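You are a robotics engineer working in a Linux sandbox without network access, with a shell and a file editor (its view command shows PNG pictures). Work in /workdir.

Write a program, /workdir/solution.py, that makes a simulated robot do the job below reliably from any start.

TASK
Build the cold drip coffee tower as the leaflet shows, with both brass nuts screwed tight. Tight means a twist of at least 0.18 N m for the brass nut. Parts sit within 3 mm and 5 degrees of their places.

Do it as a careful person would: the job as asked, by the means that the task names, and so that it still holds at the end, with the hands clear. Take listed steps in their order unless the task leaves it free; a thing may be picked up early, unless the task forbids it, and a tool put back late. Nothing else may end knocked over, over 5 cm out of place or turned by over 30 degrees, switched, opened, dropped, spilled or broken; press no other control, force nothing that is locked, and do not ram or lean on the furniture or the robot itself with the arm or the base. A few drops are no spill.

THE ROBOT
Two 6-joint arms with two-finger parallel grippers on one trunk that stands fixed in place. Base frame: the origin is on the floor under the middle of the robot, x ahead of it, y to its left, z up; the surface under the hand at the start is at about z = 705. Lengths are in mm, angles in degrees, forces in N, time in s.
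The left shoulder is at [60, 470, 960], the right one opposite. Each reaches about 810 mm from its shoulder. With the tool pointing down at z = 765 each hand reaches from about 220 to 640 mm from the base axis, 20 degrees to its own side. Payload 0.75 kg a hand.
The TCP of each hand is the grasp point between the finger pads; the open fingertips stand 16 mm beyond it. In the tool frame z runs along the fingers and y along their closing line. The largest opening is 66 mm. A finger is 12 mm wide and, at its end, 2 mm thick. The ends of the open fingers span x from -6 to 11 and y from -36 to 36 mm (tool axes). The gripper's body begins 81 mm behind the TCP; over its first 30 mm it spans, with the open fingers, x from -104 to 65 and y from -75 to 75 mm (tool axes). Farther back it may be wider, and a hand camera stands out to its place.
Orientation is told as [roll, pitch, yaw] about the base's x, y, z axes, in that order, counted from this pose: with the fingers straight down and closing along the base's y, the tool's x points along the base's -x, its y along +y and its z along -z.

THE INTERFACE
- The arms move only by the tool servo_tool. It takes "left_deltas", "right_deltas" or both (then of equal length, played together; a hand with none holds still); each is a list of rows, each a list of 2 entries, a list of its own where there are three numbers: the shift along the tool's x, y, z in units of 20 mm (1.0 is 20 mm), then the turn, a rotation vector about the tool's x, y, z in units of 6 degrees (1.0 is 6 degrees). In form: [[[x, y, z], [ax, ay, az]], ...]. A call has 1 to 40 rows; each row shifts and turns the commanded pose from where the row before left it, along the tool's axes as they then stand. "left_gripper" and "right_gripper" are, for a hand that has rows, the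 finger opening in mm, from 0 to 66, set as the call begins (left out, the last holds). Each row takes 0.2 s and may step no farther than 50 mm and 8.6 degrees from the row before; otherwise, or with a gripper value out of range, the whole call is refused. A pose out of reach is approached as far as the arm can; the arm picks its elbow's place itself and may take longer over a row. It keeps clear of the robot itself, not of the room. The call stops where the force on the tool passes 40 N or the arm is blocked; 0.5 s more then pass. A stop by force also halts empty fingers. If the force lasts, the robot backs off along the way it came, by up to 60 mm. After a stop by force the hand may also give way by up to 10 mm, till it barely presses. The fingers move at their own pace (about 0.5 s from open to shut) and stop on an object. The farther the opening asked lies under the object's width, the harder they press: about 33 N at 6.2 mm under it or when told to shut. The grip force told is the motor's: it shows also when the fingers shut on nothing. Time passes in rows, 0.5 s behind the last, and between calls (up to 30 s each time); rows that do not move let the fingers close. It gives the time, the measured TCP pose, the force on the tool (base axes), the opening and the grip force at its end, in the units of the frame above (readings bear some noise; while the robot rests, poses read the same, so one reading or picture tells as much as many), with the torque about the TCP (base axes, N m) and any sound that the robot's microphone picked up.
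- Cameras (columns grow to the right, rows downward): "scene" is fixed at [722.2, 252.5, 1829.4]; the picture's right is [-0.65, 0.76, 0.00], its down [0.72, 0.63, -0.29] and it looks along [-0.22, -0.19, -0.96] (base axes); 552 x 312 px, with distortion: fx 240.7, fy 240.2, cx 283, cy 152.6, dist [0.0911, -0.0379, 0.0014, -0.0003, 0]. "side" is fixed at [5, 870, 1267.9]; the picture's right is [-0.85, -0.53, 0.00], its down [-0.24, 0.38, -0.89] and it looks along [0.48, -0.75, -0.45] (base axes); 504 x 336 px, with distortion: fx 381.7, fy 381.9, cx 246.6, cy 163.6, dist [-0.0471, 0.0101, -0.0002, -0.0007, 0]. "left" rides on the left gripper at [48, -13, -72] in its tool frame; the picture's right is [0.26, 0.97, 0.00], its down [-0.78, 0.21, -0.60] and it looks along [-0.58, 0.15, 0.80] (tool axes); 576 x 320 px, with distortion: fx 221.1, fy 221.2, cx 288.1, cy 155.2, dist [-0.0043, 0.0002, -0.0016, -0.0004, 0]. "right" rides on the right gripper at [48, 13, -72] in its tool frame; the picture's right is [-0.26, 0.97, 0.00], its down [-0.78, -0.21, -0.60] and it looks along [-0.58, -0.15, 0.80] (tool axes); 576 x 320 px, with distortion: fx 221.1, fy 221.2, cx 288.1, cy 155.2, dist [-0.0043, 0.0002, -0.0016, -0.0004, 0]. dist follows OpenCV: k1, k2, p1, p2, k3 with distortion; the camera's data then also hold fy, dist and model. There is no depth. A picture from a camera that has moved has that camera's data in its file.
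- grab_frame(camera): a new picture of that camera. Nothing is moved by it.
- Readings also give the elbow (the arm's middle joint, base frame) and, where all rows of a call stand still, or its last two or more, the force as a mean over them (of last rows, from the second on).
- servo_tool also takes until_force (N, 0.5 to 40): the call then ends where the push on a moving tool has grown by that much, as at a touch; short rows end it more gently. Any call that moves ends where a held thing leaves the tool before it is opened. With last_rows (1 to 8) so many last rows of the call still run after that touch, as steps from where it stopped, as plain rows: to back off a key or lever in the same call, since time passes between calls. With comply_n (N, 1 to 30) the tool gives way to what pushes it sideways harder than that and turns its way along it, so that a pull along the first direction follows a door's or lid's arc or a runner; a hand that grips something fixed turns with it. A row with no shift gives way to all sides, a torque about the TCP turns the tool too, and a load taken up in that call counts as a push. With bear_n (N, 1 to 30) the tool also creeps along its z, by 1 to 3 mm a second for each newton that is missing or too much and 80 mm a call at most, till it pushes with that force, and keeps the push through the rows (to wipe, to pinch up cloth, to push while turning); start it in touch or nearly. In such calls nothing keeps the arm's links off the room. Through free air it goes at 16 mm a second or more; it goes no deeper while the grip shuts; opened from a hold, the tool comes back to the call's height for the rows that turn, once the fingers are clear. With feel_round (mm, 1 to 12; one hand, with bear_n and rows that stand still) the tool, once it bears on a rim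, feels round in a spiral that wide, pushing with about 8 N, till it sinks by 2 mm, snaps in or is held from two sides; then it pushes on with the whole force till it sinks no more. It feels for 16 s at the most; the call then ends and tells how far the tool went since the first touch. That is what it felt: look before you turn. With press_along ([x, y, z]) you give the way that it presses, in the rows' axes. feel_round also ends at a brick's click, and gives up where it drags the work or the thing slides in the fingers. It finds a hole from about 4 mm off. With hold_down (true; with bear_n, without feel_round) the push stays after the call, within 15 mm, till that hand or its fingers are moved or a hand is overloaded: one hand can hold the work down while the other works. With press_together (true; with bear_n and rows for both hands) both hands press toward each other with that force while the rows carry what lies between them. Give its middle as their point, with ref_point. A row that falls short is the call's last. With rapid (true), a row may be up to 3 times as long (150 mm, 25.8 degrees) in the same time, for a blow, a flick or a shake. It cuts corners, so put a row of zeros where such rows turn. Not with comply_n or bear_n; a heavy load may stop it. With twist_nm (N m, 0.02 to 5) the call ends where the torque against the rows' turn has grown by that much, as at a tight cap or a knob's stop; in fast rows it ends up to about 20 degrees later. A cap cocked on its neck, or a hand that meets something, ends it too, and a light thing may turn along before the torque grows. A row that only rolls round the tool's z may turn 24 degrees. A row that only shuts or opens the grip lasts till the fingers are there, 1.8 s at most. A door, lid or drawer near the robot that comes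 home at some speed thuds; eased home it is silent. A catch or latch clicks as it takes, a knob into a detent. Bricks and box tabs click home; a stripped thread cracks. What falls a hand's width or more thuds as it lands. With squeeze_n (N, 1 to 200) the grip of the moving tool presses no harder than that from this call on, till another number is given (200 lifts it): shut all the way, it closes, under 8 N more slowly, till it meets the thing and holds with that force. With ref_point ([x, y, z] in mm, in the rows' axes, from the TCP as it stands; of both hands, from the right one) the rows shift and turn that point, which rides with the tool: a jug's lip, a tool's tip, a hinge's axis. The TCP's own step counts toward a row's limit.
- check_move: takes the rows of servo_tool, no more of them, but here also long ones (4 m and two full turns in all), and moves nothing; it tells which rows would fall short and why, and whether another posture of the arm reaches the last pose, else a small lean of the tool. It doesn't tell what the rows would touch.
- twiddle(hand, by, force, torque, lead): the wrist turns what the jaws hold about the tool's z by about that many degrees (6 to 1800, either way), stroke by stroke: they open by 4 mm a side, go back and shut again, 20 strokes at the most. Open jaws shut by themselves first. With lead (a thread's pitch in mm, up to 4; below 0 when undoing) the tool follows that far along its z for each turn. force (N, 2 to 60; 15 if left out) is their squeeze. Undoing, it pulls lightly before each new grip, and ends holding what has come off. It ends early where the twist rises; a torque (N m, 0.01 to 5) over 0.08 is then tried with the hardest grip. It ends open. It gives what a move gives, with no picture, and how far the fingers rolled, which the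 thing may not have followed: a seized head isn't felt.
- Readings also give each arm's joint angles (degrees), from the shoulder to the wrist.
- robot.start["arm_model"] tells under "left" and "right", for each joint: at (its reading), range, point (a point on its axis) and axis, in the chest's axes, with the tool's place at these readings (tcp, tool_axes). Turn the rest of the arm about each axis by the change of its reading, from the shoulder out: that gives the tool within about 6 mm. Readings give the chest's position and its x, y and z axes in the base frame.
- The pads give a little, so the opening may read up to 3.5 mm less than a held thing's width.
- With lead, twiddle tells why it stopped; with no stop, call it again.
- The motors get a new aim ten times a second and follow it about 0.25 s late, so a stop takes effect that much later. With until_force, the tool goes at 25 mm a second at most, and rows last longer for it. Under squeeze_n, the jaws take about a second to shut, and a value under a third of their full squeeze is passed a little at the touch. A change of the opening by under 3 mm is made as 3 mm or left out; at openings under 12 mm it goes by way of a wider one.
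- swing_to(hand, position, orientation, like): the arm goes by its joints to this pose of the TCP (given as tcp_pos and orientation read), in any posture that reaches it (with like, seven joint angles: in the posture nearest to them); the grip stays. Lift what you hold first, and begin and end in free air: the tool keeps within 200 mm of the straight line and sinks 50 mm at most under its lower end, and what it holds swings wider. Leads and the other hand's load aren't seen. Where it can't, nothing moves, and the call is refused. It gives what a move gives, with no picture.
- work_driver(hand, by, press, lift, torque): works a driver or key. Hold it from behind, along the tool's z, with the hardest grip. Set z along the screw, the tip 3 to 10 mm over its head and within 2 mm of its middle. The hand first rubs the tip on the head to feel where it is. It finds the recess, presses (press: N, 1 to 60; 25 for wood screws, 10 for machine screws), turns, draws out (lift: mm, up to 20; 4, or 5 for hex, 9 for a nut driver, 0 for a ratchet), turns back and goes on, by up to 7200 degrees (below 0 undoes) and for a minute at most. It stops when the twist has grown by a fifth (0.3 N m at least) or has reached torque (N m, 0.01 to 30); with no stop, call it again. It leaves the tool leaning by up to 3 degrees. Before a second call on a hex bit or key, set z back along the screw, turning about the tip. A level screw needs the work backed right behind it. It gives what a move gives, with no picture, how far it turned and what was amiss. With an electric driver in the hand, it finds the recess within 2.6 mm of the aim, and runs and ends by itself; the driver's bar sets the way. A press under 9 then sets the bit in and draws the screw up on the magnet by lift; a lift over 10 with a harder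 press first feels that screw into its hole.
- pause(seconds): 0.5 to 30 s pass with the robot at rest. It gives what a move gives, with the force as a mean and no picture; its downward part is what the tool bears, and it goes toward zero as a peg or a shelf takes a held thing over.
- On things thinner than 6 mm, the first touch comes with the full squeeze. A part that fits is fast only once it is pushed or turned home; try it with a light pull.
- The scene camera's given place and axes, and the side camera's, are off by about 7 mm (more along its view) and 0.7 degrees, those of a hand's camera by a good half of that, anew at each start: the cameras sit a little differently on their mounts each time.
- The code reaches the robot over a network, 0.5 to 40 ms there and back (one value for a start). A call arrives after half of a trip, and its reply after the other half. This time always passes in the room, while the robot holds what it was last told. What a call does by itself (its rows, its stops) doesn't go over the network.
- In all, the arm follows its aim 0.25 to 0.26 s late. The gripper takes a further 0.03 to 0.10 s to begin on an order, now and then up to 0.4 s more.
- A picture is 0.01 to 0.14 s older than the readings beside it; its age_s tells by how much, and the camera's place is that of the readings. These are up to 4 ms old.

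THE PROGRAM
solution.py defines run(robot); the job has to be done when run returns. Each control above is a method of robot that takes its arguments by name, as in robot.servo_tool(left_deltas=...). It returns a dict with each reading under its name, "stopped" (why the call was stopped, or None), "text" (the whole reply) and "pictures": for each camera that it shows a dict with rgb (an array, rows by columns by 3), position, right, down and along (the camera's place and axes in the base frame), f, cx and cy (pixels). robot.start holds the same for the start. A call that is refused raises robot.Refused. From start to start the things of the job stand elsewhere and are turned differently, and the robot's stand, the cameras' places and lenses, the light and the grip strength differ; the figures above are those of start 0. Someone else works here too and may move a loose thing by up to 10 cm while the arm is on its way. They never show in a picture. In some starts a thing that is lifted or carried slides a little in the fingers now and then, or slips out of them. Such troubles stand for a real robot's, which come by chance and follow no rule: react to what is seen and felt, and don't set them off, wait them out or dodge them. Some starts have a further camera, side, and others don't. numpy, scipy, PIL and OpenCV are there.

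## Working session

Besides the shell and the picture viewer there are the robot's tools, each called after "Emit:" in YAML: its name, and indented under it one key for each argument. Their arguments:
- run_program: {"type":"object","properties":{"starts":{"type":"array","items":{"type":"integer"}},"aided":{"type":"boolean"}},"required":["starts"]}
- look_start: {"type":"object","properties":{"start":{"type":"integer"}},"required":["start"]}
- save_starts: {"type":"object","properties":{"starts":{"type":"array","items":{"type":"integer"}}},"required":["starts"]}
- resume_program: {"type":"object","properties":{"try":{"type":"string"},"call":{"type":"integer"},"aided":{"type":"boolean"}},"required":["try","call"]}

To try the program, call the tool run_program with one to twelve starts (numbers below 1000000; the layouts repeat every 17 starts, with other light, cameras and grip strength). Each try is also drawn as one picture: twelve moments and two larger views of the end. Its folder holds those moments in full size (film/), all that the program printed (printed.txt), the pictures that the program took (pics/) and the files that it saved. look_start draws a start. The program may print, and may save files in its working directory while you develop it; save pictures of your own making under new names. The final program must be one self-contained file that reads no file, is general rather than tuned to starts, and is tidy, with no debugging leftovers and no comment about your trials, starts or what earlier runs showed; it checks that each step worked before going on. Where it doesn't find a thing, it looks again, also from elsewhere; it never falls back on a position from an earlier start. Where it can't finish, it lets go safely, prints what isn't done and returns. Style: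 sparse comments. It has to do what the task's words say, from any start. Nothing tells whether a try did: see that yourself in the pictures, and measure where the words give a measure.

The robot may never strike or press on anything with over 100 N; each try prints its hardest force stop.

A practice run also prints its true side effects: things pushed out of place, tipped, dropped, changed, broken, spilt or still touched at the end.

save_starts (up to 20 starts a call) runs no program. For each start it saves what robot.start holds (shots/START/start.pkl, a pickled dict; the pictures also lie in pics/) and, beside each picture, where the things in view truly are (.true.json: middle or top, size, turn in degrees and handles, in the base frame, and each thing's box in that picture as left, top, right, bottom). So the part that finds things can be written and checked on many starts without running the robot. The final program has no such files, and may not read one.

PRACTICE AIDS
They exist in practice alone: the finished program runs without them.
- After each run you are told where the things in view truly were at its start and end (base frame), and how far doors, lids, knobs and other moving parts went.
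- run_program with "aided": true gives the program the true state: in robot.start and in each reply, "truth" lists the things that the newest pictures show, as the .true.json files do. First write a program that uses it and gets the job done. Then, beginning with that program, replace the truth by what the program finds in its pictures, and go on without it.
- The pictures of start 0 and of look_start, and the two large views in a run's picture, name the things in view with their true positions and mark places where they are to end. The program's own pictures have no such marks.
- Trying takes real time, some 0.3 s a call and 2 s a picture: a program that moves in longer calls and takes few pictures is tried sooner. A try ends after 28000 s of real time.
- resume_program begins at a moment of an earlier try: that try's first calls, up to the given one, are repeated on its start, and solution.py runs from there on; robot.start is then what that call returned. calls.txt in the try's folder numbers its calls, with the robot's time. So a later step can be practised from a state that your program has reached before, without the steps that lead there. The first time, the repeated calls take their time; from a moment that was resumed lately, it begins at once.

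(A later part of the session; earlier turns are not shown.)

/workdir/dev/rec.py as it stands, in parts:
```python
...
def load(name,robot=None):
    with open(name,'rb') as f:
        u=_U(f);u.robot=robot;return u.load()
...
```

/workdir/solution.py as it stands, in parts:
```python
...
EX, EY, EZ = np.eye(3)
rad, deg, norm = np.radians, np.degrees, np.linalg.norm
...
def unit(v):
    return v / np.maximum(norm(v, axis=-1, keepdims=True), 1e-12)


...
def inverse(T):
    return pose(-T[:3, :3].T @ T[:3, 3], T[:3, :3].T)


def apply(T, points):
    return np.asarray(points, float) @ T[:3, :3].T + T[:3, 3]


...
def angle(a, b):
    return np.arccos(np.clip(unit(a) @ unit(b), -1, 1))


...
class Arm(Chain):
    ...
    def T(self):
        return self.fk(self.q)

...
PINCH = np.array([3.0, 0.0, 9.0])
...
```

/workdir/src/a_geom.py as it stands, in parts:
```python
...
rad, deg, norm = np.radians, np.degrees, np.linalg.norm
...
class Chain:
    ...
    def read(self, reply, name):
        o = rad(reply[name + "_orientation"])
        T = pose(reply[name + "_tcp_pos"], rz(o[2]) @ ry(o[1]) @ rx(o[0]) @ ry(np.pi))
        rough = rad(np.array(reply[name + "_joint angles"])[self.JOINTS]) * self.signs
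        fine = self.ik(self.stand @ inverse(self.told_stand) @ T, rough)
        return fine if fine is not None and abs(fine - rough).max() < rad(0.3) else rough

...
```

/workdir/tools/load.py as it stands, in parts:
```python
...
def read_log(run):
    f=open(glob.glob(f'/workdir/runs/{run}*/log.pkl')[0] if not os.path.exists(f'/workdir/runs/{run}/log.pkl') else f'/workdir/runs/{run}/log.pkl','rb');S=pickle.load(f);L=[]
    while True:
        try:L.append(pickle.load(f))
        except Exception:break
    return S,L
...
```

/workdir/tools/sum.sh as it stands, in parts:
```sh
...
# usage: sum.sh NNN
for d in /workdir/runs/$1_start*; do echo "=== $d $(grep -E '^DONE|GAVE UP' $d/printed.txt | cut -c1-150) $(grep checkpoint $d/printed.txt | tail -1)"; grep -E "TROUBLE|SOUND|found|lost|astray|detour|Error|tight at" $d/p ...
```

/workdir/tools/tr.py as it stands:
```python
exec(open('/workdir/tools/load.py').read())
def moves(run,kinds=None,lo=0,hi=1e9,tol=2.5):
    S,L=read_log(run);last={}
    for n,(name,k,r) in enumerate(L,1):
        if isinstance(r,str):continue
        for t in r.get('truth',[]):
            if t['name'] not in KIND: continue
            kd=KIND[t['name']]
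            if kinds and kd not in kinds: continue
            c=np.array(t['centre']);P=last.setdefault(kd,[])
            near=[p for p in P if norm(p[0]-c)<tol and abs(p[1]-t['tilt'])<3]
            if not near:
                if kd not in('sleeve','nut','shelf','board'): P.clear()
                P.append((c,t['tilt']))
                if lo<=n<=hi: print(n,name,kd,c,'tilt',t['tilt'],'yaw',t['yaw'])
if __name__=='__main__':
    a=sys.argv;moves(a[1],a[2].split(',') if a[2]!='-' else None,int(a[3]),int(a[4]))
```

```bash
cd /workdir && cat > tools/nut.py <<'EOF'
exec(open('/workdir/tools/load.py').read())
def nutlog(run,lo,hi):
    S,L=read_log(run)
    for n,(name,k,r) in enumerate(L,1):
        if not lo<=n<=hi or isinstance(r,str) or 'time' not in r or name!='servo_tool':continue
        h='left' if 'left_deltas' in k else 'right'
        N=[t for t in r.get('truth',[]) if t['name']=='brass nut' and t['centre'][2]>900];B=[t for t in r.get('truth',[]) if t['name']=='drip tower base']
        if not N or not B: print(n,'-');continue
        p=np.array(r[h+'_tcp_pos']);t=min(N,key=lambda t:norm(t['centre']-p));b=B[0]
        roll=sum(x[1][2]*6 for x in k[h+'_deltas'])
        print(n,h[0],f"roll {roll:6.1f} q5 {r[h+'_joint angles'][6]:7.1f} tz {r[h+'_wrist_torque'][2]:5.2f} F {np.array(r[h+'_force'])} op {r[h+'_opening']:4.1f} ff {r[h+'_finger_force']:4.1f} rel {(t['yaw']-b['yaw']+180)%360-180:5.0f} nutz {t['centre'][2]} base {b['centre'][:2]} {b['yaw']} tilt {b['tilt']} tcp-nut {p-t['centre']}",k.get(h+'_gripper',''))
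if __name__=='__main__': nutlog(sys.argv[1],int(sys.argv[2]),int(sys.argv[3]))
EOF
python tools/nut.py 031_start19 541 604 | sed 's/  */ /g'; python tools/nut.py 031_start31 545 576 | sed 's/  */ /g'
```

```text
541 l roll 0.0 q5 -154.4 tz 0.03 F [ 2.2 -2.8 -2.1] op 44.2 ff 0.0 rel 64 nutz 922.0 base [360.0, -13.0] -89.0 tilt 0 tcp-nut [-3.3 -1.7 14.6] 44.0
542 l roll -305.0 q5 150.2 tz -0.10 F [ 3.4 -4.4 0.2] op 44.2 ff 0.2 rel 64 nutz 922.0 base [360.0, -13.0] -89.0 tilt 0 tcp-nut [-2.4 -2.5 17.5] 
544 l roll 0.0 q5 150.5 tz -0.09 F [ 7.8 -9.9 0.9] op 44.2 ff 0.0 rel 64 nutz 922.0 base [360.0, -13.0] -89.0 tilt 0 tcp-nut [-2.4 -2.3 15.3] 
545 l roll 0.0 q5 150.5 tz -0.04 F [ 5.2 -7.8 1.3] op 28.2 ff 26.9 rel 64 nutz 922.0 base [360.0, -13.0] -89.0 tilt 0 tcp-nut [-4.1 -2.5 14.9] 0.0
546 l roll 20.0 q5 130.9 tz 0.13 F [-1.2 1.6 -0.3] op 28.2 ff 27.0 rel 44 nutz 922.0 base [360.0, -13.0] -89.0 tilt 0 tcp-nut [-4.3 -2.5 14.8] 
547 l roll 20.0 q5 110.9 tz 0.16 F [-4.7 5.7 -0.3] op 28.2 ff 26.6 rel 24 nutz 922.0 base [360.0, -13.0] -89.0 tilt 0 tcp-nut [-4.4 -2.4 14.7] 
548 l roll 20.0 q5 91.3 tz 0.33 F [-1.9 1.7 0.7] op 28.2 ff 27.1 rel 4 nutz 922.0 base [360.0, -13.0] -89.0 tilt 0 tcp-nut [-4.5 -2.4 14.7] 
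549 l roll 10.0 q5 81.4 tz 0.42 F [ 0.9 -3.4 0.3] op 28.2 ff 27.4 rel -6 nutz 922.0 base [360.0, -13.0] -89.0 tilt 0 tcp-nut [-4.5 -2.3 14.7] 
550 l roll 10.0 q5 71.4 tz 0.42 F [ 1.1 -3.5 0.8] op 28.3 ff 27.5 rel -11 nutz 922.0 base [360.0, -13.0] -89.0 tilt 0 tcp-nut [-5. -2.5 14.6] 
551 l roll 10.0 q5 61.4 tz 0.22 F [ 2.8 -4.7 0.4] op 27.8 ff 27.0 rel -10 nutz 922.0 base [360.0, -12.0] -90.0 tilt 0 tcp-nut [-7.4 -3.2 14.7] 
552 l roll 20.0 q5 40.9 tz 0.09 F [ 2. -2.5 -0.1] op 25.9 ff 27.3 rel -11 nutz 922.0 base [364.0, -11.0] -92.0 tilt 0 tcp-nut [-11.4 -1.1 14.5] 
553 l roll 20.0 q5 20.9 tz 0.00 F [ 6. -7.6 3.3] op 0.0 ff 21.1 rel -11 nutz 922.0 base [374.0, -14.0] -97.0 tilt 0 tcp-nut [-25.7 1. 14.3] 
556 l roll 0.0 q5 20.9 tz 0.02 F [-0.8 1.2 -1.4] op 22.1 ff 0.1 rel -11 nutz 922.0 base [374.0, -14.0] -97.0 tilt 0 tcp-nut [-26. 1.4 14.5] 22.0
557 l roll 1.0 q5 20.9 tz 0.08 F [-0.6 0.7 -5.8] op 22.1 ff 0.1 rel -11 nutz 922.0 base [374.0, -14.0] -97.0 tilt 0 tcp-nut [-26.5 0.9 55.6] 
559 -
561 -
562 r roll 24.6 q5 90.2 tz 0.10 F [ -3.5 -11.5 -6. ] op 65.9 ff 0.1 rel -11 nutz 922.0 base [374.0, -14.0] -97.0 tilt 0 tcp-nut [-104.5 -91. 170.5] 
564 r roll -82.3 q5 -6.4 tz -0.16 F [-3.4 -3.2 -2. ] op 65.9 ff 0.1 rel -11 nutz 922.0 base [374.0, -14.0] -97.0 tilt 0 tcp-nut [ -58.5 -138.5 168.8] 
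566 r roll -93.7 q5 -109.0 tz -0.13 F [-8.6 -9.5 -6. ] op 65.9 ff 0.0 rel -11 nutz 922.0 base [374.0, -14.0] -97.0 tilt 0 tcp-nut [ -5.7 -153.2 163.9] 
568 -
570 -
571 l roll -98.6 q5 150.2 tz -0.05 F [-8.8 12.6 -3.4] op 44.0 ff 0.1 rel -11 nutz 922.0 base [374.0, -14.0] -97.0 tilt 0 tcp-nut [-6.2 -1.9 38.1] 
573 l roll -0.0 q5 150.8 tz 0.09 F [ 1.9 -1.2 3.3] op 44.0 ff 0.0 rel -11 nutz 922.0 base [374.0, -14.0] -97.0 tilt 0 tcp-nut [-2.9 -2.4 16.6] 
574 l roll -0.5 q5 150.8 tz -0.02 F [-1.5 2.5 -2.8] op 44.0 ff 0.0 rel -11 nutz 922.0 base [374.0, -14.0] -97.0 tilt 0 tcp-nut [-3.4 -1.8 15.5] 
575 l roll 0.0 q5 150.8 tz -0.05 F [ 0.9 1.1 -0.2] op 28.5 ff 26.9 rel -11 nutz 922.0 base [374.0, -14.0] -97.0 tilt 0 tcp-nut [-3.5 -1.8 15.6] 0.0
576 l roll 20.0 q5 131.5 tz 0.38 F [-4.5 4.3 -0.5] op 28.2 ff 26.0 rel -11 nutz 922.0 base [374.0, -14.0] -97.0 tilt 0 tcp-nut [-3.1 -0.3 16. ] 
577 l roll 10.0 q5 121.5 tz 0.32 F [-7.7 9.2 1.1] op 28.2 ff 25.5 rel -11 nutz 922.0 base [374.0, -14.0] -97.0 tilt 0 tcp-nut [-2.7 -0.3 16.2] 
578 l roll 10.0 q5 111.3 tz 0.36 F [-1.5 1.4 0.7] op 28.2 ff 26.3 rel -11 nutz 922.0 base [374.0, -14.0] -97.0 tilt 0 tcp-nut [-2.3 -0.6 16.5] 
579 l roll 10.0 q5 101.5 tz 0.29 F [ 6.5 -7.5 3.2] op 28.5 ff 27.1 rel -11 nutz 922.0 base [374.0, -14.0] -97.0 tilt 0 tcp-nut [-2. -0.8 16.5] 
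580 l roll -2.0 q5 101.9 tz -0.36 F [ 1.9 -1.1 0.3] op 28.5 ff 26.9 rel -11 nutz 922.0 base [374.0, -14.0] -97.0 tilt 0 tcp-nut [-2. -0.8 16.5] 
581 l roll 0.0 q5 102.3 tz -0.11 F [ 1.3 -1.7 0.4] op 44.5 ff 0.1 rel -11 nutz 922.0 base [374.0, -14.0] -97.0 tilt 0 tcp-nut [-2.1 -0.9 16.6] 44.0
582 l roll -48.2 q5 150.6 tz -0.11 F [ 5.6 -5. 0.6] op 44.5 ff 0.2 rel -11 nutz 922.0 base [374.0, -14.0] -97.0 tilt 0 tcp-nut [-1.5 -1.5 16.6] 
584 l roll 0.0 q5 150.6 tz -0.10 F [ 6.5 -7.8 2.3] op 44.5 ff 0.2 rel -11 nutz 922.0 base [374.0, -14.0] -97.0 tilt 0 tcp-nut [-1.3 -1.8 16.4] 
585 l roll 0.0 q5 150.7 tz -0.10 F [ 0.4 -0.7 0.4] op 28.5 ff 27.2 rel -11 nutz 922.0 base [374.0, -14.0] -97.0 tilt 0 tcp-nut [-3.4 -2. 14.8] 0.0
586 l roll 20.0 q5 131.8 tz 0.41 F [-3.3 2.4 0. ] op 28.0 ff 27.0 rel -11 nutz 922.0 base [374.0, -14.0] -97.0 tilt 0 tcp-nut [-3.6 -3.1 14.6] 
587 l roll 10.0 q5 121.4 tz 0.28 F [ 4.9 -6.7 0.2] op 28.2 ff 26.3 rel -11 nutz 922.0 base [374.0, -14.0] -97.0 tilt 0 tcp-nut [-3.4 -2.6 14.7] 
588 l roll 10.0 q5 111.4 tz 0.38 F [-5.2 4.6 -0.6] op 28.0 ff 26.1 rel -11 nutz 922.0 base [374.0, -14.0] -97.0 tilt 0 tcp-nut [-3.4 -2.7 14.8] 
589 l roll 10.0 q5 102.0 tz 0.42 F [-4.7 2.5 -0.6] op 28.3 ff 27.4 rel -12 nutz 922.0 base [373.0, -14.0] -98.0 tilt 0 tcp-nut [-4.5 -4.1 14.9] 
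590 l roll -2.0 q5 102.5 tz -0.20 F [ 0.1 -0.6 -0.1] op 28.3 ff 27.1 rel -12 nutz 922.0 base [373.0, -14.0] -98.0 tilt 0 tcp-nut [-4.6 -4.2 14.8] 
591 l roll 0.0 q5 102.6 tz -0.10 F [ 3.4 -5. 0.6] op 44.3 ff 0.1 rel -12 nutz 922.0 base [373.0, -14.0] -98.0 tilt 0 tcp-nut [-4.5 -4.1 14.9] 44.0
592 l roll -48.0 q5 150.3 tz -0.08 F [ 6.5 -9. 1.9] op 44.3 ff 0.0 rel -12 nutz 922.0 base [373.0, -14.0] -98.0 tilt 0 tcp-nut [-3.9 -4.9 14.9] 
594 l roll 0.8 q5 150.5 tz 0.10 F [ 1.5 -1.9 3.6] op 44.3 ff 0.1 rel -12 nutz 922.0 base [373.0, -14.0] -98.0 tilt 0 tcp-nut [-4. -2.4 12.9] 
595 l roll -0.4 q5 150.5 tz 0.02 F [ 2.7 -3.5 -0.4] op 44.3 ff 0.1 rel -12 nutz 922.0 base [373.0, -14.0] -98.0 tilt 0 tcp-nut [-4.3 -2. 11.6] 
596 l roll 0.0 q5 150.5 tz -0.02 F [-0.3 0.5 -0.3] op 28.3 ff 27.1 rel -12 nutz 922.0 base [373.0, -14.0] -98.0 tilt 0 tcp-nut [-3.8 -1.8 11.7] 0.0
597 l roll 20.0 q5 131.3 tz 0.35 F [ 0.4 -1.6 -0.5] op 28.2 ff 26.6 rel -12 nutz 922.0 base [373.0, -14.0] -98.0 tilt 0 tcp-nut [-3. -1.3 11.4] 
598 l roll 10.0 q5 121.5 tz 0.32 F [ 3.1 -4.7 0.6] op 28.2 ff 26.9 rel -13 nutz 922.0 base [373.0, -14.0] -98.0 tilt 0 tcp-nut [-2.6 -0.8 11.5] 
599 l roll 10.0 q5 111.3 tz 0.36 F [ 3.4 -3.5 -0.2] op 28.2 ff 26.8 rel -13 nutz 922.0 base [373.0, -14.0] -98.0 tilt 0 tcp-nut [-2.3 -1. 11.7] 
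600 l roll 10.0 q5 101.4 tz 0.36 F [ 5.2 -7.8 0. ] op 28.5 ff 27.0 rel -13 nutz 922.0 base [373.0, -14.0] -98.0 tilt 0 tcp-nut [-1.8 -0.9 11.8] 
601 l roll -2.0 q5 102.1 tz -0.31 F [ 2.3 -0.6 -0.2] op 28.5 ff 26.7 rel -13 nutz 922.0 base [373.0, -14.0] -98.0 tilt 0 tcp-nut [-1.9 -0.9 11.8] 
602 l roll 0.0 q5 102.2 tz -0.03 F [ 3. -3.6 -0.7] op 44.5 ff 0.1 rel -13 nutz 922.0 base [373.0, -14.0] -98.0 tilt 0 tcp-nut [-2. -1. 11.9] 44.0
603 l roll 0.5 q5 102.3 tz -0.10 F [-0.9 1. -5.1] op 44.5 ff 0.2 rel -13 nutz 922.0 base [373.0, -14.0] -98.0 tilt 0 tcp-nut [-2.8 -0.8 33.1] 
545 r roll -305.2 q5 -148.5 tz -0.12 F [-0.7 -1. 0.5] op 44.1 ff 0.1 rel -158 nutz 922.0 base [335.0, -88.0] -89.0 tilt 0 tcp-nut [ 0.2 -0.8 15.1] 
547 r roll 0.0 q5 -148.5 tz -0.06 F [0.3 1.2 0.5] op 44.1 ff 0.2 rel -158 nutz 922.0 base [335.0, -88.0] -89.0 tilt 0 tcp-nut [ 0.6 0. 15. ] 
548 r roll 0.0 q5 -148.5 tz 0.01 F [3.2 7.6 3.3] op 28.0 ff 24.4 rel -158 nutz 922.0 base [335.0, -88.0] -89.0 tilt 0 tcp-nut [ 0.5 0.1 15. ] 0.0
549 r roll 20.0 q5 -129.0 tz 0.16 F [2.6 5.1 3.7] op 28.0 ff 23.6 rel -177 nutz 922.0 base [335.0, -88.0] -89.0 tilt 0 tcp-nut [ 0.6 -0.3 14.9] 
550 r roll 20.0 q5 -109.0 tz 0.17 F [4.8 7. 4.1] op 28.0 ff 24.0 rel 163 nutz 922.0 base [335.0, -88.0] -89.0 tilt 0 tcp-nut [ 0.7 -0.8 14.9] 
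551 r roll 20.0 q5 -89.5 tz 0.27 F [5.1 8.6 4.1] op 28.0 ff 24.0 rel 143 nutz 922.0 base [335.0, -88.0] -89.0 tilt 0 tcp-nut [ 0.6 -1.2 14.8] 
552 r roll 10.0 q5 -79.8 tz 0.38 F [6.5 9.9 6.3] op 28.3 ff 23.7 rel 136 nutz 922.0 base [335.0, -88.0] -90.0 tilt 0 tcp-nut [ 0.3 -1.4 14.8] 
553 r roll 10.0 q5 -69.3 tz 0.22 F [-2.3 -3.8 0.5] op 28.0 ff 23.7 rel 136 nutz 922.0 base [335.0, -88.0] -90.0 tilt 0 tcp-nut [ 0. -1.6 14.6] 
554 r roll 10.0 q5 -59.7 tz 0.36 F [2.3 1.2 5.7] op 28.3 ff 24.4 rel 135 nutz 922.0 base [335.0, -88.0] -90.0 tilt 0 tcp-nut [ 0. -1.6 14.6] 
555 r roll -2.0 q5 -59.9 tz -0.23 F [-1.3 -2. 0. ] op 28.3 ff 23.8 rel 135 nutz 922.0 base [335.0, -88.0] -90.0 tilt 0 tcp-nut [-0.1 -1.6 14.6] 
556 r roll 0.0 q5 -60.2 tz -0.09 F [-1.2 -1.3 0.1] op 44.1 ff 0.1 rel 135 nutz 922.0 base [335.0, -88.0] -90.0 tilt 0 tcp-nut [ 0.3 -1.6 14.6] 44.0
557 r roll -88.8 q5 -149.3 tz -0.07 F [5. 8.8 0.9] op 44.1 ff 0.2 rel 135 nutz 922.0 base [335.0, -88.0] -90.0 tilt 0 tcp-nut [ 0.4 -0.3 14.7] 
559 r roll 0.0 q5 -149.3 tz -0.08 F [4.5 7.6 2.9] op 44.1 ff 0.1 rel 135 nutz 922.0 base [335.0, -88.0] -90.0 tilt 0 tcp-nut [ 0.7 0.4 14.3] 
560 r roll 0.0 q5 -149.3 tz -0.01 F [2.4 5.2 1.3] op 28.3 ff 24.0 rel 135 nutz 922.0 base [335.0, -88.0] -90.0 tilt 0 tcp-nut [ 0.6 0.4 14.3] 0.0
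561 r roll 20.0 q5 -130.3 tz 0.33 F [ 0.7 -1. 0.2] op 27.6 ff 24.6 rel 132 nutz 922.0 base [335.0, -88.0] -90.0 tilt 0 tcp-nut [ 4.3 0.1 14.5] 
562 r roll 10.0 q5 -120.0 tz 0.19 F [ 0.1 -2.5 -0.1] op 26.2 ff 23.7 rel 132 nutz 922.0 base [334.0, -88.0] -90.0 tilt 0 tcp-nut [ 7.3 -0.6 14.6] 
563 r roll 20.0 q5 -100.2 tz 0.26 F [-1.5 -7.4 0.2] op 23.4 ff 24.0 rel 124 nutz 922.0 base [334.0, -87.0] -89.0 tilt 0 tcp-nut [11. -4.8 14.1] 
564 r roll -2.0 q5 -100.4 tz -0.36 F [ 8.4 11.9 4.2] op 23.4 ff 24.0 rel 124 nutz 922.0 base [334.0, -87.0] -89.0 tilt 0 tcp-nut [10.8 -4.8 14.1] 
565 r roll 0.0 q5 -100.4 tz -0.06 F [ 0.7 2.8 -0.2] op 44.1 ff 0.0 rel 124 nutz 922.0 base [334.0, -87.0] -89.0 tilt 0 tcp-nut [10.4 -4.4 14.2] 44.0
566 r roll -48.6 q5 -149.8 tz -0.08 F [5.5 9.1 2.4] op 44.1 ff 0.0 rel 124 nutz 922.0 base [334.0, -87.0] -89.0 tilt 0 tcp-nut [ 6.3 -2.6 14.3] 
568 r roll 1.6 q5 -148.7 tz 0.07 F [1.3 3. 3.5] op 44.1 ff 0.1 rel 124 nutz 922.0 base [334.0, -87.0] -89.0 tilt 0 tcp-nut [-1. -0.6 11.2] 
569 r roll -0.6 q5 -148.7 tz 0.03 F [5.4 7.6 0.5] op 44.1 ff 0.0 rel 124 nutz 922.0 base [334.0, -87.0] -89.0 tilt 0 tcp-nut [-0.6 -0.9 11.1] 
570 r roll 0.0 q5 -148.7 tz 0.06 F [ 7.5 11.4 2.4] op 28.0 ff 23.9 rel 124 nutz 922.0 base [334.0, -87.0] -89.0 tilt 0 tcp-nut [-0.6 -0.8 11.1] 0.0
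571 r roll 20.0 q5 -129.5 tz 0.24 F [ 2.7 3.9 -0.2] op 28.0 ff 23.5 rel 124 nutz 922.0 base [333.0, -87.0] -89.0 tilt 0 tcp-nut [ 2.2 0.9 11.4] 
572 r roll 10.0 q5 -119.3 tz 0.21 F [2.4 3.7 0.2] op 27.3 ff 23.6 rel 124 nutz 922.0 base [331.0, -87.0] -87.0 tilt 0 tcp-nut [ 6.2 -0.3 11.4] 
573 r roll 10.0 q5 -108.9 tz 0.13 F [ 6.2 10.4 1.1] op 25.5 ff 22.9 rel 124 nutz 922.0 base [329.0, -86.0] -86.0 tilt 0 tcp-nut [ 8.7 -2.2 11.4] 
574 r roll 20.0 q5 -88.9 tz -0.05 F [3.5 3.2 0.2] op 0.0 ff 16.8 rel 124 nutz 922.0 base [331.0, -84.0] -84.0 tilt 0 tcp-nut [ 17.8 -10.5 11.5] 
```

```bash
cd /workdir && for s in 22 24 25; do echo "=== $s"; awk '/checkpoint 1 /{p=1} p{print} /checkpoint 2 /{exit}' runs/031_start$s/printed.txt | grep -E "plan|refit|grasp|opening|TROUBLE|STOP|SOUND|lost|found|detour" | sed 's/np.float64//g; s/array//g; s/  */ /g' | cut -c1-170; done; grep -H "TROUBLE.*left the tool" runs/0[23]*/printed.txt | grep -v tighten | sed 's/the commanded pose is now the measured one//; s/the .* arm was stopped: stopped in//' | cut -c1-200
```

```text
=== 22
 113 strainer plan 12.41 left [435.58 414.28 722.47] 0.0 [-1.91 1.91 26.09] 35.0
 117 refit strainer [ 0.03 0.27 -0.43] 0.77 217
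 119 at grasp [ 0.02 -1.23 0.36] 0.0
 120 opening 57.0
 STOP 121 stopped in row 7 (left hand): the held thing left the tool; the commanded pose is now the measured one | hest position: [0.1, -0.0, 960.0] chest axes: [[1.0, 0.
!! TROUBLE call 122 t 256: the left arm was stopped: stopped in row 7 (left hand): the held thing left the tool; the commanded pose is now the measured one @ install > la
 124 lost from the hand strainer 0.0 [435.51 417.35 768.49]
 136 found [('strainer', ([446., 489., 713.]), 179, (1.28))]
 145 found [('strainer', ([446., 489., 713.]), 179, (1.53))]
 145 strainer plan -99 None [446.05 488.83 712.7 ] 179.43 None None
 145 detour ((7.526228783264692), 'left', ([380.15, 238.32, 740.91]), ([0.69, 0.69, 0.21]), (135.0))
 149 refit strainer [ 0.04 0.36 -1.53] 0.73 225
 153 at grasp [0.07 0.41 0.2 ] 0.0
 154 opening 57.0
 169 found [('strainer', ([363., 218., 723.]), 0, (1.98))]
 178 found [('strainer', ([363., 218., 722.]), 0, (2.17))]
 178 strainer plan 12.41 left [362.92 218.17 722.44] 0.0 [ 2.34 1.35 26.09] 35.0
 182 refit strainer [-0.03 0.16 0.17] 0.79 218
 184 at grasp [-0.32 -1.9 -0.07] 0.0
 185 opening 57.0
=== 24
 136 strainer plan 12.47 left [368.45 332.23 722.78] 0.0 [-2.61 -0.7 26.09] 35.0
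 140 refit strainer [ 0.77 0.01 -0. ] 0.76 205
 142 at grasp [-0.12 0.03 -0.52] 0.0
 143 opening 57.4
 STOP 144 stopped in row 5 (left hand): the held thing left the tool; the commanded pose is now the measured one | est position: [-0.0, -0.1, 960.0] chest axes: [[1.0, 0.
!! TROUBLE call 145 t 297: the left arm was stopped: stopped in row 5 (left hand): the held thing left the tool; the commanded pose is now the measured one @ install > la
 147 lost from the hand strainer 0.0 [367.38 333.84 754.72]
 159 found [('strainer', ([373., 333., 723.]), 0, (1.92))]
 168 found [('strainer', ([373., 333., 723.]), 0, (2.12))]
 168 strainer plan 12.47 left [372.6 333.18 722.96] 0.0 [-2.7 0. 26.09] 35.0
 172 refit strainer [ 0.2 -0.17 0.22] 0.75 210
 174 at grasp [ 0.56 -0.46 1.01] 0.0
 175 opening 57.0
 STOP 176 stopped in row 7 (left hand): the held thing left the tool; the commanded pose is now the measured one | est position: [-0.0, -0.1, 960.0] chest axes: [[1.0, 0.
!! TROUBLE call 177 t 370: the left arm was stopped: stopped in row 7 (left hand): the held thing left the tool; the commanded pose is now the measured one @ install > la
 179 lost from the hand strainer 0.0 [369.41 332.28 769.43]
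 191 found [('strainer', ([373., 332., 723.]), 0, (1.91))]
 200 found [('strainer', ([373., 332., 723.]), 0, (2.13))]
 200 strainer plan 12.47 left [372.84 331.68 722.93] 0.0 [ 1.35 -2.34 26.09] 35.0
 204 refit strainer [ 0.12 0.41 -0.13] 0.79 207
 210 at grasp [-0.79 0.55 0.89] 0.0
 211 opening 57.0
=== 25
 110 strainer plan 12.47 left [466.37 456.16 722.37] 0.0 [-2.34 -1.35 26.09] 35.0
 114 refit strainer [ 0.56 -0.15 -0.16] 0.79 219
 116 at grasp [-0.98 -0.27 0.95] 0.0
 117 opening 57.1
 STOP 119 stopped in row 39 (left hand): the held thing left the tool; the commanded pose is now the measured one | st position: [-0.0, -0.2, 960.0] chest axes: [[1.0, 0.
!! TROUBLE call 120 t 268: the left arm was stopped: stopped in row 39 (left hand): the held thing left the tool; the commanded pose is now the measured one @ install > l
 122 lost from the hand strainer 0.0 [346.33 5.17 818.55]
 141 found [('strainer', ([ 519., -175., 739.]), 120, (1.06)), ('strainer', ([349., 6., 789.]), 0, (2.06)), ('strainer', ([349., 6., 789.]), 0, (2.0))]
 148 found [('strainer', ([349., 6., 789.]), 0, (2.2)), ('strainer', ([349., 6., 789.]), 0, (2.13))]
runs/028_start29/printed.txt:!! TROUBLE call 466 t 803:  row 6 (right hand): the held thing left the tool;  @ install > lay > bring > travel > follow > send > play
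runs/028_start37/printed.txt:!! TROUBLE call 529 t 946:  row 3 (left hand): the held thing left the tool;  @ install > screw > stroke > roll > play
runs/030_start29/printed.txt:!! TROUBLE call 468 t 805:  row 6 (right hand): the held thing left the tool;  @ install > lay > bring > travel > follow > send > play
runs/030_start29/printed.txt:!! TROUBLE call 803 t 1310:  row 3 (left hand): the held thing left the tool;  @ install > lay > fetch > pick > travel > follow > send > play
runs/031_start19/printed.txt:!! TROUBLE call 386 t 714:  row 4 (right hand): the held thing left the tool;  @ install > lay > thread > sink > send > play
runs/031_start22/printed.txt:!! TROUBLE call 122 t 256:  row 7 (left hand): the held thing left the tool;  @ install > lay > fetch > pick > line > send > play
runs/031_start24/printed.txt:!! TROUBLE call 145 t 297:  row 5 (left hand): the held thing left the tool;  @ install > lay > fetch > pick > line > send > play
runs/031_start24/printed.txt:!! TROUBLE call 177 t 370:  row 7 (left hand): the held thing left the tool;  @ install > lay > fetch > pick > line > send > play
runs/031_start24/printed.txt:!! TROUBLE call 330 t 641:  row 3 (left hand): the held thing left the tool;  @ install > lay > fetch > pick > travel > follow > send > play
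runs/031_start25/printed.txt:!! TROUBLE call 120 t 268:  row 39 (left hand): the held thing left the tool;  @ install > lay > bring > travel > follow > send > play
runs/031_start25/printed.txt:!! TROUBLE call 1511 t 2620:  row 6 (left hand): the held thing left the tool;  @ install > lay > fetch > pick > line > send > play
runs/031_start28/printed.txt:!! TROUBLE call 90 t 204:  row 7 (left hand): the held thing left the tool;  @ install > lay > fetch > pick > line > send > play
```

```bash
cd /workdir && cat > tools/holds.py <<'EOF'
exec(open('/workdir/tools/load.py').read())
import re
pat,kinds=sys.argv[1],sys.argv[2].split(',')
for d in sorted(glob.glob(f'/workdir/runs/{pat}*')):
    txt=open(d+'/printed.txt').read().split('\n');cur=None;out={}
    for l in txt:
        m=re.match(r'\s*(\d+)\s+(\w+) plan',l)
        if m: cur=(m[2],int(m[1]))
        m=re.match(r'\s*(\d+)\s+off (gate|seat)',l)
        if m and cur and cur[0] in kinds: out.setdefault(cur,[]).append(int(m[1]))
    for (k,_),ns in out.items():
        o=[]
        for n in (ns[0],ns[-1]):
            _,V,B,O=load(f'{d}/kept{n:04d}.pkl');v=V[0];tool=v.T@inverse(v.chain.mount);G=inverse(B[-1].T)@tool
            p=apply(G,PINCH);h=unit(G[:3,0]*[1,1,0])
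            o.append(f'z {p[2]:5.1f} along {p@h:5.1f} lean {deg(angle(G[:3,2],-EZ)):4.0f}')
        print(os.path.basename(d),k,*o,sep=' | ')
EOF
python tools/holds.py 031 strainer,spreader,lid,nut | sort -t'|' -k2,2 -s; grep -n '"strainer": (' src_old*/h_grasp.py | cut -c1-200; grep -h '^GRIPS' -A2 runs/028_start34/solution.py
```

```text
031_start19 | lid | z  14.3 along  -3.4 lean   28 | z  14.8 along  -2.9 lean   28
031_start24 | lid | z  16.2 along  -1.8 lean   27 | z  15.6 along  -3.5 lean   25
031_start25 | lid | z  14.5 along   0.1 lean   27 | z  14.5 along  -0.0 lean   27
031_start25 | lid | z  16.8 along   1.5 lean   34 | z  16.8 along   1.2 lean   35
031_start25 | lid | z  16.3 along  -0.2 lean   36 | z  15.9 along  -1.2 lean   36
031_start25 | lid | z  16.3 along   0.1 lean   35 | z  15.8 along  -0.9 lean   36
031_start25 | lid | z  17.0 along   1.9 lean   34 | z  16.6 along   1.0 lean   35
031_start26 | lid | z  15.7 along  -2.2 lean   28 | z  16.1 along  -1.8 lean   28
031_start31 | lid | z  14.1 along  -1.8 lean   29 | z  14.3 along  -1.7 lean   29
031_start19 | nut | z  10.1 along  -1.6 lean   21 | z  10.7 along  -0.7 lean   20
031_start19 | nut | z  11.8 along  -2.5 lean   35 | z  11.5 along  -3.6 lean   35
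031_start24 | nut | z  11.4 along  -1.7 lean   21 | z  11.1 along  -2.0 lean   20
031_start24 | nut | z  11.9 along   2.1 lean   25 | z  12.2 along   2.1 lean   24
031_start25 | nut | z  13.3 along  -0.1 lean   20 | z  13.1 along  -0.7 lean   21
031_start25 | nut | z  10.6 along  -1.8 lean   20 | z  10.7 along  -2.3 lean   29
031_start26 | nut | z  12.8 along   0.5 lean   20 | z  12.5 along   0.4 lean   21
031_start26 | nut | z  12.0 along   1.0 lean   20 | z  12.1 along   1.6 lean   21
031_start31 | nut | z  11.7 along  -1.6 lean    1 | z  10.8 along  -1.9 lean    1
031_start31 | nut | z  16.3 along  -0.3 lean   41 | z  16.4 along   0.0 lean   42
031_start19 | spreader | z  16.6 along  -1.1 lean   30 | z  16.5 along  -1.2 lean   31
031_start22 | spreader | z  14.8 along  -0.7 lean   30 | z  14.9 along  -0.5 lean   30
031_start24 | spreader | z  15.9 along  -0.4 lean   31 | z  16.2 along  -0.4 lean   31
031_start25 | spreader | z  20.2 along   0.5 lean   30 | z  20.3 along   0.6 lean   31
031_start26 | spreader | z  15.1 along  -0.6 lean   30 | z  15.4 along  -0.5 lean   30
031_start28 | spreader | z  14.3 along  -1.8 lean   30 | z  14.1 along  -1.9 lean   30
031_start31 | spreader | z  15.9 along   0.9 lean   30 | z  15.8 along   0.7 lean   30
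031_start32 | spreader | z  14.5 along  -0.1 lean   29 | z  14.4 along  -0.3 lean   29
031_start19 | strainer | z  17.9 along  -0.1 lean   35 | z  17.9 along  -0.2 lean   35
031_start22 | strainer | z  23.2 along   0.0 lean   35 | z  23.2 along   0.1 lean   35
031_start24 | strainer | z  18.1 along   0.6 lean   35 | z  18.0 along   0.5 lean   35
031_start26 | strainer | z  17.0 along  -1.3 lean   35 | z  17.0 along  -1.3 lean   35
031_start28 | strainer | z  17.2 along  -0.0 lean   35 | z  17.3 along   0.0 lean   35
031_start31 | strainer | z  16.7 along  -1.4 lean   36 | z  16.8 along  -1.2 lean   36
031_start32 | strainer | z  16.3 along  -1.6 lean   35 | z  16.3 along  -1.6 lean   35
src_old4/h_grasp.py:6:GRIPS = {"jar": (46, 57, 35, 18), "strainer": (15, 58, 30, 15), "cup": (48, 54, 35, 18), "filter": (52, 8, 35, 18),
src_old5/h_grasp.py:6:GRIPS = {"jar": (46, 57, 35, 18), "strainer": (15, 58, 30, 15), "cup": (48, 54, 35, 18), "filter": (52, 8, 35, 18),
src_old6/h_grasp.py:6:GRIPS = {"jar": (46, 57, 35, 18), "strainer": (15, 58, 30, 15), "cup": (48, 54, 35, 18), "filter": (52, 8, 35, 18),
GRIPS = {"jar": (46, 57, 35, 18), "strainer": (15, 58, 30, 15), "cup": (48, 54, 35, 18), "filter": (52, 8, 35, 18),
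         "spreader": (14, 54, 30, 15), "sleeve": (60, 18, 40, 22), "nut": (12, 29, 20, 22), "tank": (56, 57, 35, 18),
         "valve": (90, 14, 35, 18), "lid": (14, 57, 30, 15), "shelf": (9, 54, 10, 30)}
```

```bash
cd /workdir && awk '/checkpoint 9 /{p=1} p{print}' runs/031_start25/printed.txt | grep -E "checkpoint|plan|TROUBLE|SOUND|lost|resight|tight at|placed" | sed 's/np.float64//g; s/array//g; s/  */ /g; s/the commanded pose is now the measured one//' | cut -c1-190 | head -60; python tools/tr.py 031_start25 base,tank,valve,lid,shelf 400 1230 | tail -60
```

```text
== checkpoint 9 call 393 t 781 cpu 134
 393 nut plan 12.13 right [ 403.95 -355.66 720.87] 0.0 [-0.13 -0.22 21.48] 20.0
 429 placed [-0.29 0.49 0.1 ] [-0.27 -0.15 0. ]
!! TROUBLE call 539 t 991: the left arm was stopped: stopped in row 3 (left hand): the held thing left the tool;  @ install > screw > tighten > roll > play
 550 resight 0.7 [0.37 0.53 0.08] -0.23 [(0.6), (0.0), (0.45), (0.6), (0.7), (0.45), (0.58), (0.0), (0.0), (0.76), (0.76)]
!! TROUBLE call 580 t 1044: the left arm was stopped: stopped in row 3 (left hand): the held thing left the tool;  @ install > screw > tighten > roll > play
 591 resight 0.69 [-2.41 4.28 -0.17] -2.41 [(0.57), (0.0), (0.53), (0.65), (0.66), (0.38), (0.57), (0.0), (0.23), (0.75), (0.7)]
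!! TROUBLE call 636 t 1112: the left arm was stopped: stopped in row 3 (left hand): the held thing left the tool;  @ install > screw > tighten > roll > play
 647 resight 0.69 [ 0.43 0.05 -0.25] -0.34 [(0.63), (0.0), (0.53), (0.6), (0.65), (0.42), (0.54), (0.0), (0.0), (0.74), (0.72)]
!! TROUBLE call 678 t 1166: the left arm was stopped: stopped in row 3 (left hand): the held thing left the tool;  @ install > screw > tighten > roll > play
 689 resight 0.68 [-2.07 5.63 -0.11] -2.34 [(0.56), (0.0), (0.41), (0.61), (0.66), (0.45), (0.49), (0.0), (0.25), (0.73), (0.77)]
!! TROUBLE call 750 t 1249: the nut is not to be seen on its rod @ install > screw > way_left
 761 resight 0.68 [-22.44 1.49 -0.13] -15.74 [(0.58), (0.31), (0.39), (0.59), (0.7), (0.38), (0.58), (0.22), (0.42), (0.75)]
 779 placed [-0.32 -0.29 -7.7 ] [-0.12 0.8 -0. ]
 836 tight at -0.33 [0.32 0.11 0.14 0.29 0.32]
== checkpoint 10 call 836 t 1369 cpu 174
 836 nut plan 12.04 right [ 352.73 -367.1 720.84] 0.0 [-0.22 0.13 21.48] 20.0
 871 placed [ 0.14 -0.59 -0.14] [-0.09 -0.56 0. ]
!! TROUBLE call 985 t 1605: the right arm was stopped: stopped in row 3 (right hand): the held thing left the tool;  @ install > screw > tighten > roll > play
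 998 resight 0.69 [-2.89 -1.1 -0.32] -3.23 [(0.63), (0.36), (0.49), (0.61), (0.68), (0.3), (0.6), (0.6), (0.45), (0.73), (0.69), (0.71)]
!! TROUBLE call 1024 t 1677: the right arm was stopped: stopped in row 3 (right hand): the held thing left the tool;  @ install > screw > tighten > roll > play
1037 resight 0.73 [-3.18 -0.86 0.31] -4.01 [(0.63), (0.25), (0.64), (0.6), (0.72), (0.34), (0.63), (0.58), (0.47), (0.77), (0.73), (0.68)]
!! TROUBLE call 1064 t 1747: the right arm was stopped: stopped in row 3 (right hand): the held thing left the tool;  @ install > screw > tighten > roll > play
1077 resight 0.72 [-6.68 1.57 -0.78] -5.21 [(0.66), (0.39), (0.56), (0.67), (0.73), (0.43), (0.64), (0.56), (0.6), (0.73), (0.71), (0.65)]
1118 tight at 0.13 [0.31 0.28 0.28]
== checkpoint 11 call 1118 t 1831 cpu 195
1118 tank plan 14.55 left [464.88 261.66 751.15] 0.0 [-1.35 2.34 65.09] 35.0
1153 placed [0.64 0.32 0.45] [ 0.12 0.21 -0. ]
== checkpoint 12 call 1155 t 1889 cpu 198
1155 valve plan 13.0 right [ 302.11 -203.64 762.8 ] 0.0 [-0.7 -2.61 99.09] 35.0
1199 placed [-0.09 0.43 -0.14] [ 0.01 0.22 -0. ]
== checkpoint 13 call 1201 t 1955 cpu 203
1201 lid plan 13.35 right [ 299.71 -135.89 716.46] 12.26 [-0.79 -1.37 25.35] 28.0
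 SOUND 1210 ['heard: thud, thud, thud']
!! TROUBLE call 1216 t 1982: the lid or the tower is not to be seen @ install > lay > bring > gauge
!! TROUBLE call 1220 t 1988: the left arm was stopped: stopped in row 4 (left hand): the force on the tool passed its limit at 40 N (the readings are from after the stop);  @ recover > back_
1232 resight 0.53 [-28.19 -53.35 -0.43] -2.32 [(0.61), (0.51), (0.43), (0.58), (0.66), (0.0), (0.54), (0.62), (0.62), (0.72), (0.56), (0.4), (0.18), (0.23)]
!! TROUBLE call 1258 t 2032: the lid does not sit right @ install > lay
1275 resight 0.57 [ 2.48 -2.22 0.2 ] -0.23 [(0.62), (0.53), (0.6), (0.57), (0.51), (0.0), (0.31), (0.0), (0.0), (0.65), (0.74), (0.6), (0.28), (0.16)]
1291 placed [ -4.6 3.97 -54.09] [-2.41 -3.66 0. ]
1291 lid plan 11.86 left [270.53 -24.31 921.69] 4.38 [ 1.58 -0. 25.35] 28.0
!! TROUBLE call 1330 t 2186: the lid does not sit right @ install > lay
1347 resight 0.59 [ 0.2 -0.87 -0.44] -0.13 [(0.62), (0.34), (0.57), (0.53), (0.62), (0.0), (0.36), (0.0), (0.0), (0.7), (0.75), (0.72), (0.31), (0.11)]
1363 placed [ 0.07 2.24 -55.09] [ 0.06 -1.77 0. ]
1363 lid plan 11.58 left [275.16 -25.02 920.71] 1.77 [-0.7 2.61 25.09] 35.0
!! TROUBLE call 1404 t 2339: the lid does not sit right @ install > lay
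1421 resight 0.59 [ 0.59 -0.32 -1.09] -0.36 [(0.59), (0.27), (0.59), (0.51), (0.59), (0.0), (0.41), (0.0), (0.0), (0.68), (0.75), (0.71), (0.34), (0.11)]
1498 placed [ 0.73 1.04 -55.08] [-0.77 -1.13 -0. ]
1498 lid plan 11.36 left [276.3 -26.01 920.72] 1.37 [ 0.7 2.61 25.09] 35.0
!! TROUBLE call 1511 t 2620: the left arm was stopped: stopped in row 6 (left hand): the held thing left the tool;  @ install > lay > fetch > pick > line > send > play
1513 lost from the hand lid 0.0 [274.7 -26.31 965.33]
1528 resight 0.53 [ 0.3 0.48 -1.13] 0.09 [(0.61), (0.44), (0.59), (0.55), (0.63), (0.0), (0.43), (0.0), (0.0), (0.67), (0.74), (0.78), (0.23), (0.18)]
1544 placed [ 4.01 -0.75 -54.81] [ 0.62 -1.07 0. ]
1544 lid plan 11.35 right [280.08 -27.92 920.99] 1.24 [ 2.61 -0.7 25.09] 35.0
!! TROUBLE call 1595 t 2792: the lid does not sit right @ install > lay
1612 resight 0.57 [-2.97 2.05 -0.67] -0.08 [(0.64), (0.36), (0.47), (0.56), (0.65), (0.0), (0.49), (0.0), (0.0), (0.67), (0.75), (0.61), (0.23), (0.12)]
1628 placed [ 2.22 4.37 -55.55] [ 0.39 -1.43 -0. ]
1628 lid plan 11.17 right [277.18 -23.69 920.25] 1.49 [-0.7 -2.61 25.09] 35.0
!! TROUBLE call 1632 t 2909: the lid is not where it was @ install > lay > fetch > pick
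1646 resight 0.51 [ 0.83 0.52 -0.81] 0.11 [(0.62), (0.44), (0.57), (0.58), (0.61), (0.0), (0.37), (0.0), (0.0), (0.66), (0.76), (0.74), (0.21), (0.19)]
635 servo_tool shelf [367.  10. 912.] tilt 3 yaw -95.0
635 servo_tool shelf [362.  10. 818.] tilt 3 yaw -95.0
635 servo_tool base [362.  11. 820.] tilt 3 yaw -95.0
636 swing_to shelf [362.  11. 911.] tilt 2 yaw -95.0
636 swing_to shelf [359.  11. 817.] tilt 2 yaw -95.0
636 swing_to base [359.  11. 818.] tilt 2 yaw -95.0
637 swing_to base [355.  12. 817.] tilt 0 yaw -95.0
677 servo_tool shelf [353.  17. 909.] tilt 0 yaw -97.0
677 servo_tool shelf [353.  16. 815.] tilt 0 yaw -97.0
677 servo_tool base [353.  17. 817.] tilt 0 yaw -97.0
726 servo_tool shelf [346.  20. 909.] tilt 0 yaw -102.0
726 servo_tool shelf [346.  19. 815.] tilt 0 yaw -102.0
726 servo_tool base [346.  20. 817.] tilt 0 yaw -102.0
744 servo_tool shelf [341.  19. 909.] tilt 0 yaw -105.0
744 servo_tool shelf [341.  19. 815.] tilt 0 yaw -105.0
744 servo_tool base [341.  19. 817.] tilt 0 yaw -105.0
745 servo_tool shelf [325.  21. 909.] tilt 0 yaw -115.0
745 servo_tool shelf [325.  20. 815.] tilt 0 yaw -115.0
745 servo_tool base [325.  21. 817.] tilt 0 yaw -115.0
888 servo_tool shelf [322.  22. 909.] tilt 0 yaw -116.0
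888 servo_tool shelf [322.  21. 815.] tilt 0 yaw -116.0
888 servo_tool base [322.  22. 817.] tilt 0 yaw -116.0
983 servo_tool shelf [320.  19. 909.] tilt 0 yaw -121.0
983 servo_tool shelf [320.  19. 815.] tilt 0 yaw -120.0
983 servo_tool base [320.  19. 817.] tilt 0 yaw -120.0
984 servo_tool shelf [317.  20. 909.] tilt 0 yaw -122.0
984 servo_tool shelf [317.  19. 815.] tilt 0 yaw -122.0
984 servo_tool base [317.  20. 817.] tilt 0 yaw -122.0
1022 servo_tool shelf [318.  17. 909.] tilt 0 yaw -124.0
1022 servo_tool shelf [318.  16. 815.] tilt 0 yaw -124.0
1022 servo_tool base [318.  17. 817.] tilt 0 yaw -124.0
1023 servo_tool shelf [315.  17. 909.] tilt 0 yaw -127.0
1023 servo_tool shelf [315.  16. 815.] tilt 0 yaw -126.0
1023 servo_tool base [315.  17. 817.] tilt 0 yaw -126.0
1063 servo_tool shelf [305.  19. 909.] tilt 1 yaw -132.0
1063 servo_tool shelf [307.  18. 815.] tilt 1 yaw -132.0
1063 servo_tool base [307.  18. 817.] tilt 1 yaw -132.0
1067 servo_tool shelf [309.  18. 909.] tilt 0 yaw -132.0
1128 servo_tool tank [474. 257. 796.] tilt 0 yaw -93.0
1129 servo_tool tank [310.  19. 964.] tilt 1 yaw -91.0
1134 servo_tool tank [310.  19. 956.] tilt 3 yaw -91.0
1135 servo_tool tank [307.  19. 955.] tilt 3 yaw -91.0
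1138 servo_tool tank [306.  20. 956.] tilt 0 yaw -91.0
1139 servo_tool tank [307.  17. 956.] tilt 0 yaw -91.0
1144 servo_tool tank [308.  19. 943.] tilt 0 yaw -91.0
1147 servo_tool tank [307.  18. 937.] tilt 0 yaw -91.0
1165 servo_tool valve [ 304. -206.  806.] tilt 0 yaw -85.0
1166 servo_tool valve [ 305.   19. 1045.] tilt 0 yaw -105.0
1171 servo_tool valve [305.  20. 973.] tilt 1 yaw -105.0
1172 servo_tool valve [307.  18. 973.] tilt 1 yaw -105.0
1187 servo_tool valve [308.  18. 959.] tilt 0 yaw -105.0
1190 servo_tool valve [308.  18. 946.] tilt 0 yaw -105.0
1209 servo_tool lid [ 298. -145.  747.] tilt 14 yaw -31.0
1210 servo_tool tank [141. 119.  74.] tilt 90 yaw 46.0
1210 servo_tool valve [196. 313.   7.] tilt 90 yaw 28.0
1210 servo_tool lid [ 304.   17. 1027.] tilt 2 yaw -100.0
1210 servo_tool shelf [280. -30. 909.] tilt 0 yaw -136.0
1210 servo_tool shelf [280. -31. 815.] tilt 0 yaw -136.0
1210 servo_tool base [280. -30. 817.] tilt 0 yaw -136.0
1218 servo_tool lid [ 304.   17. 1024.] tilt 1 yaw -100.0
```

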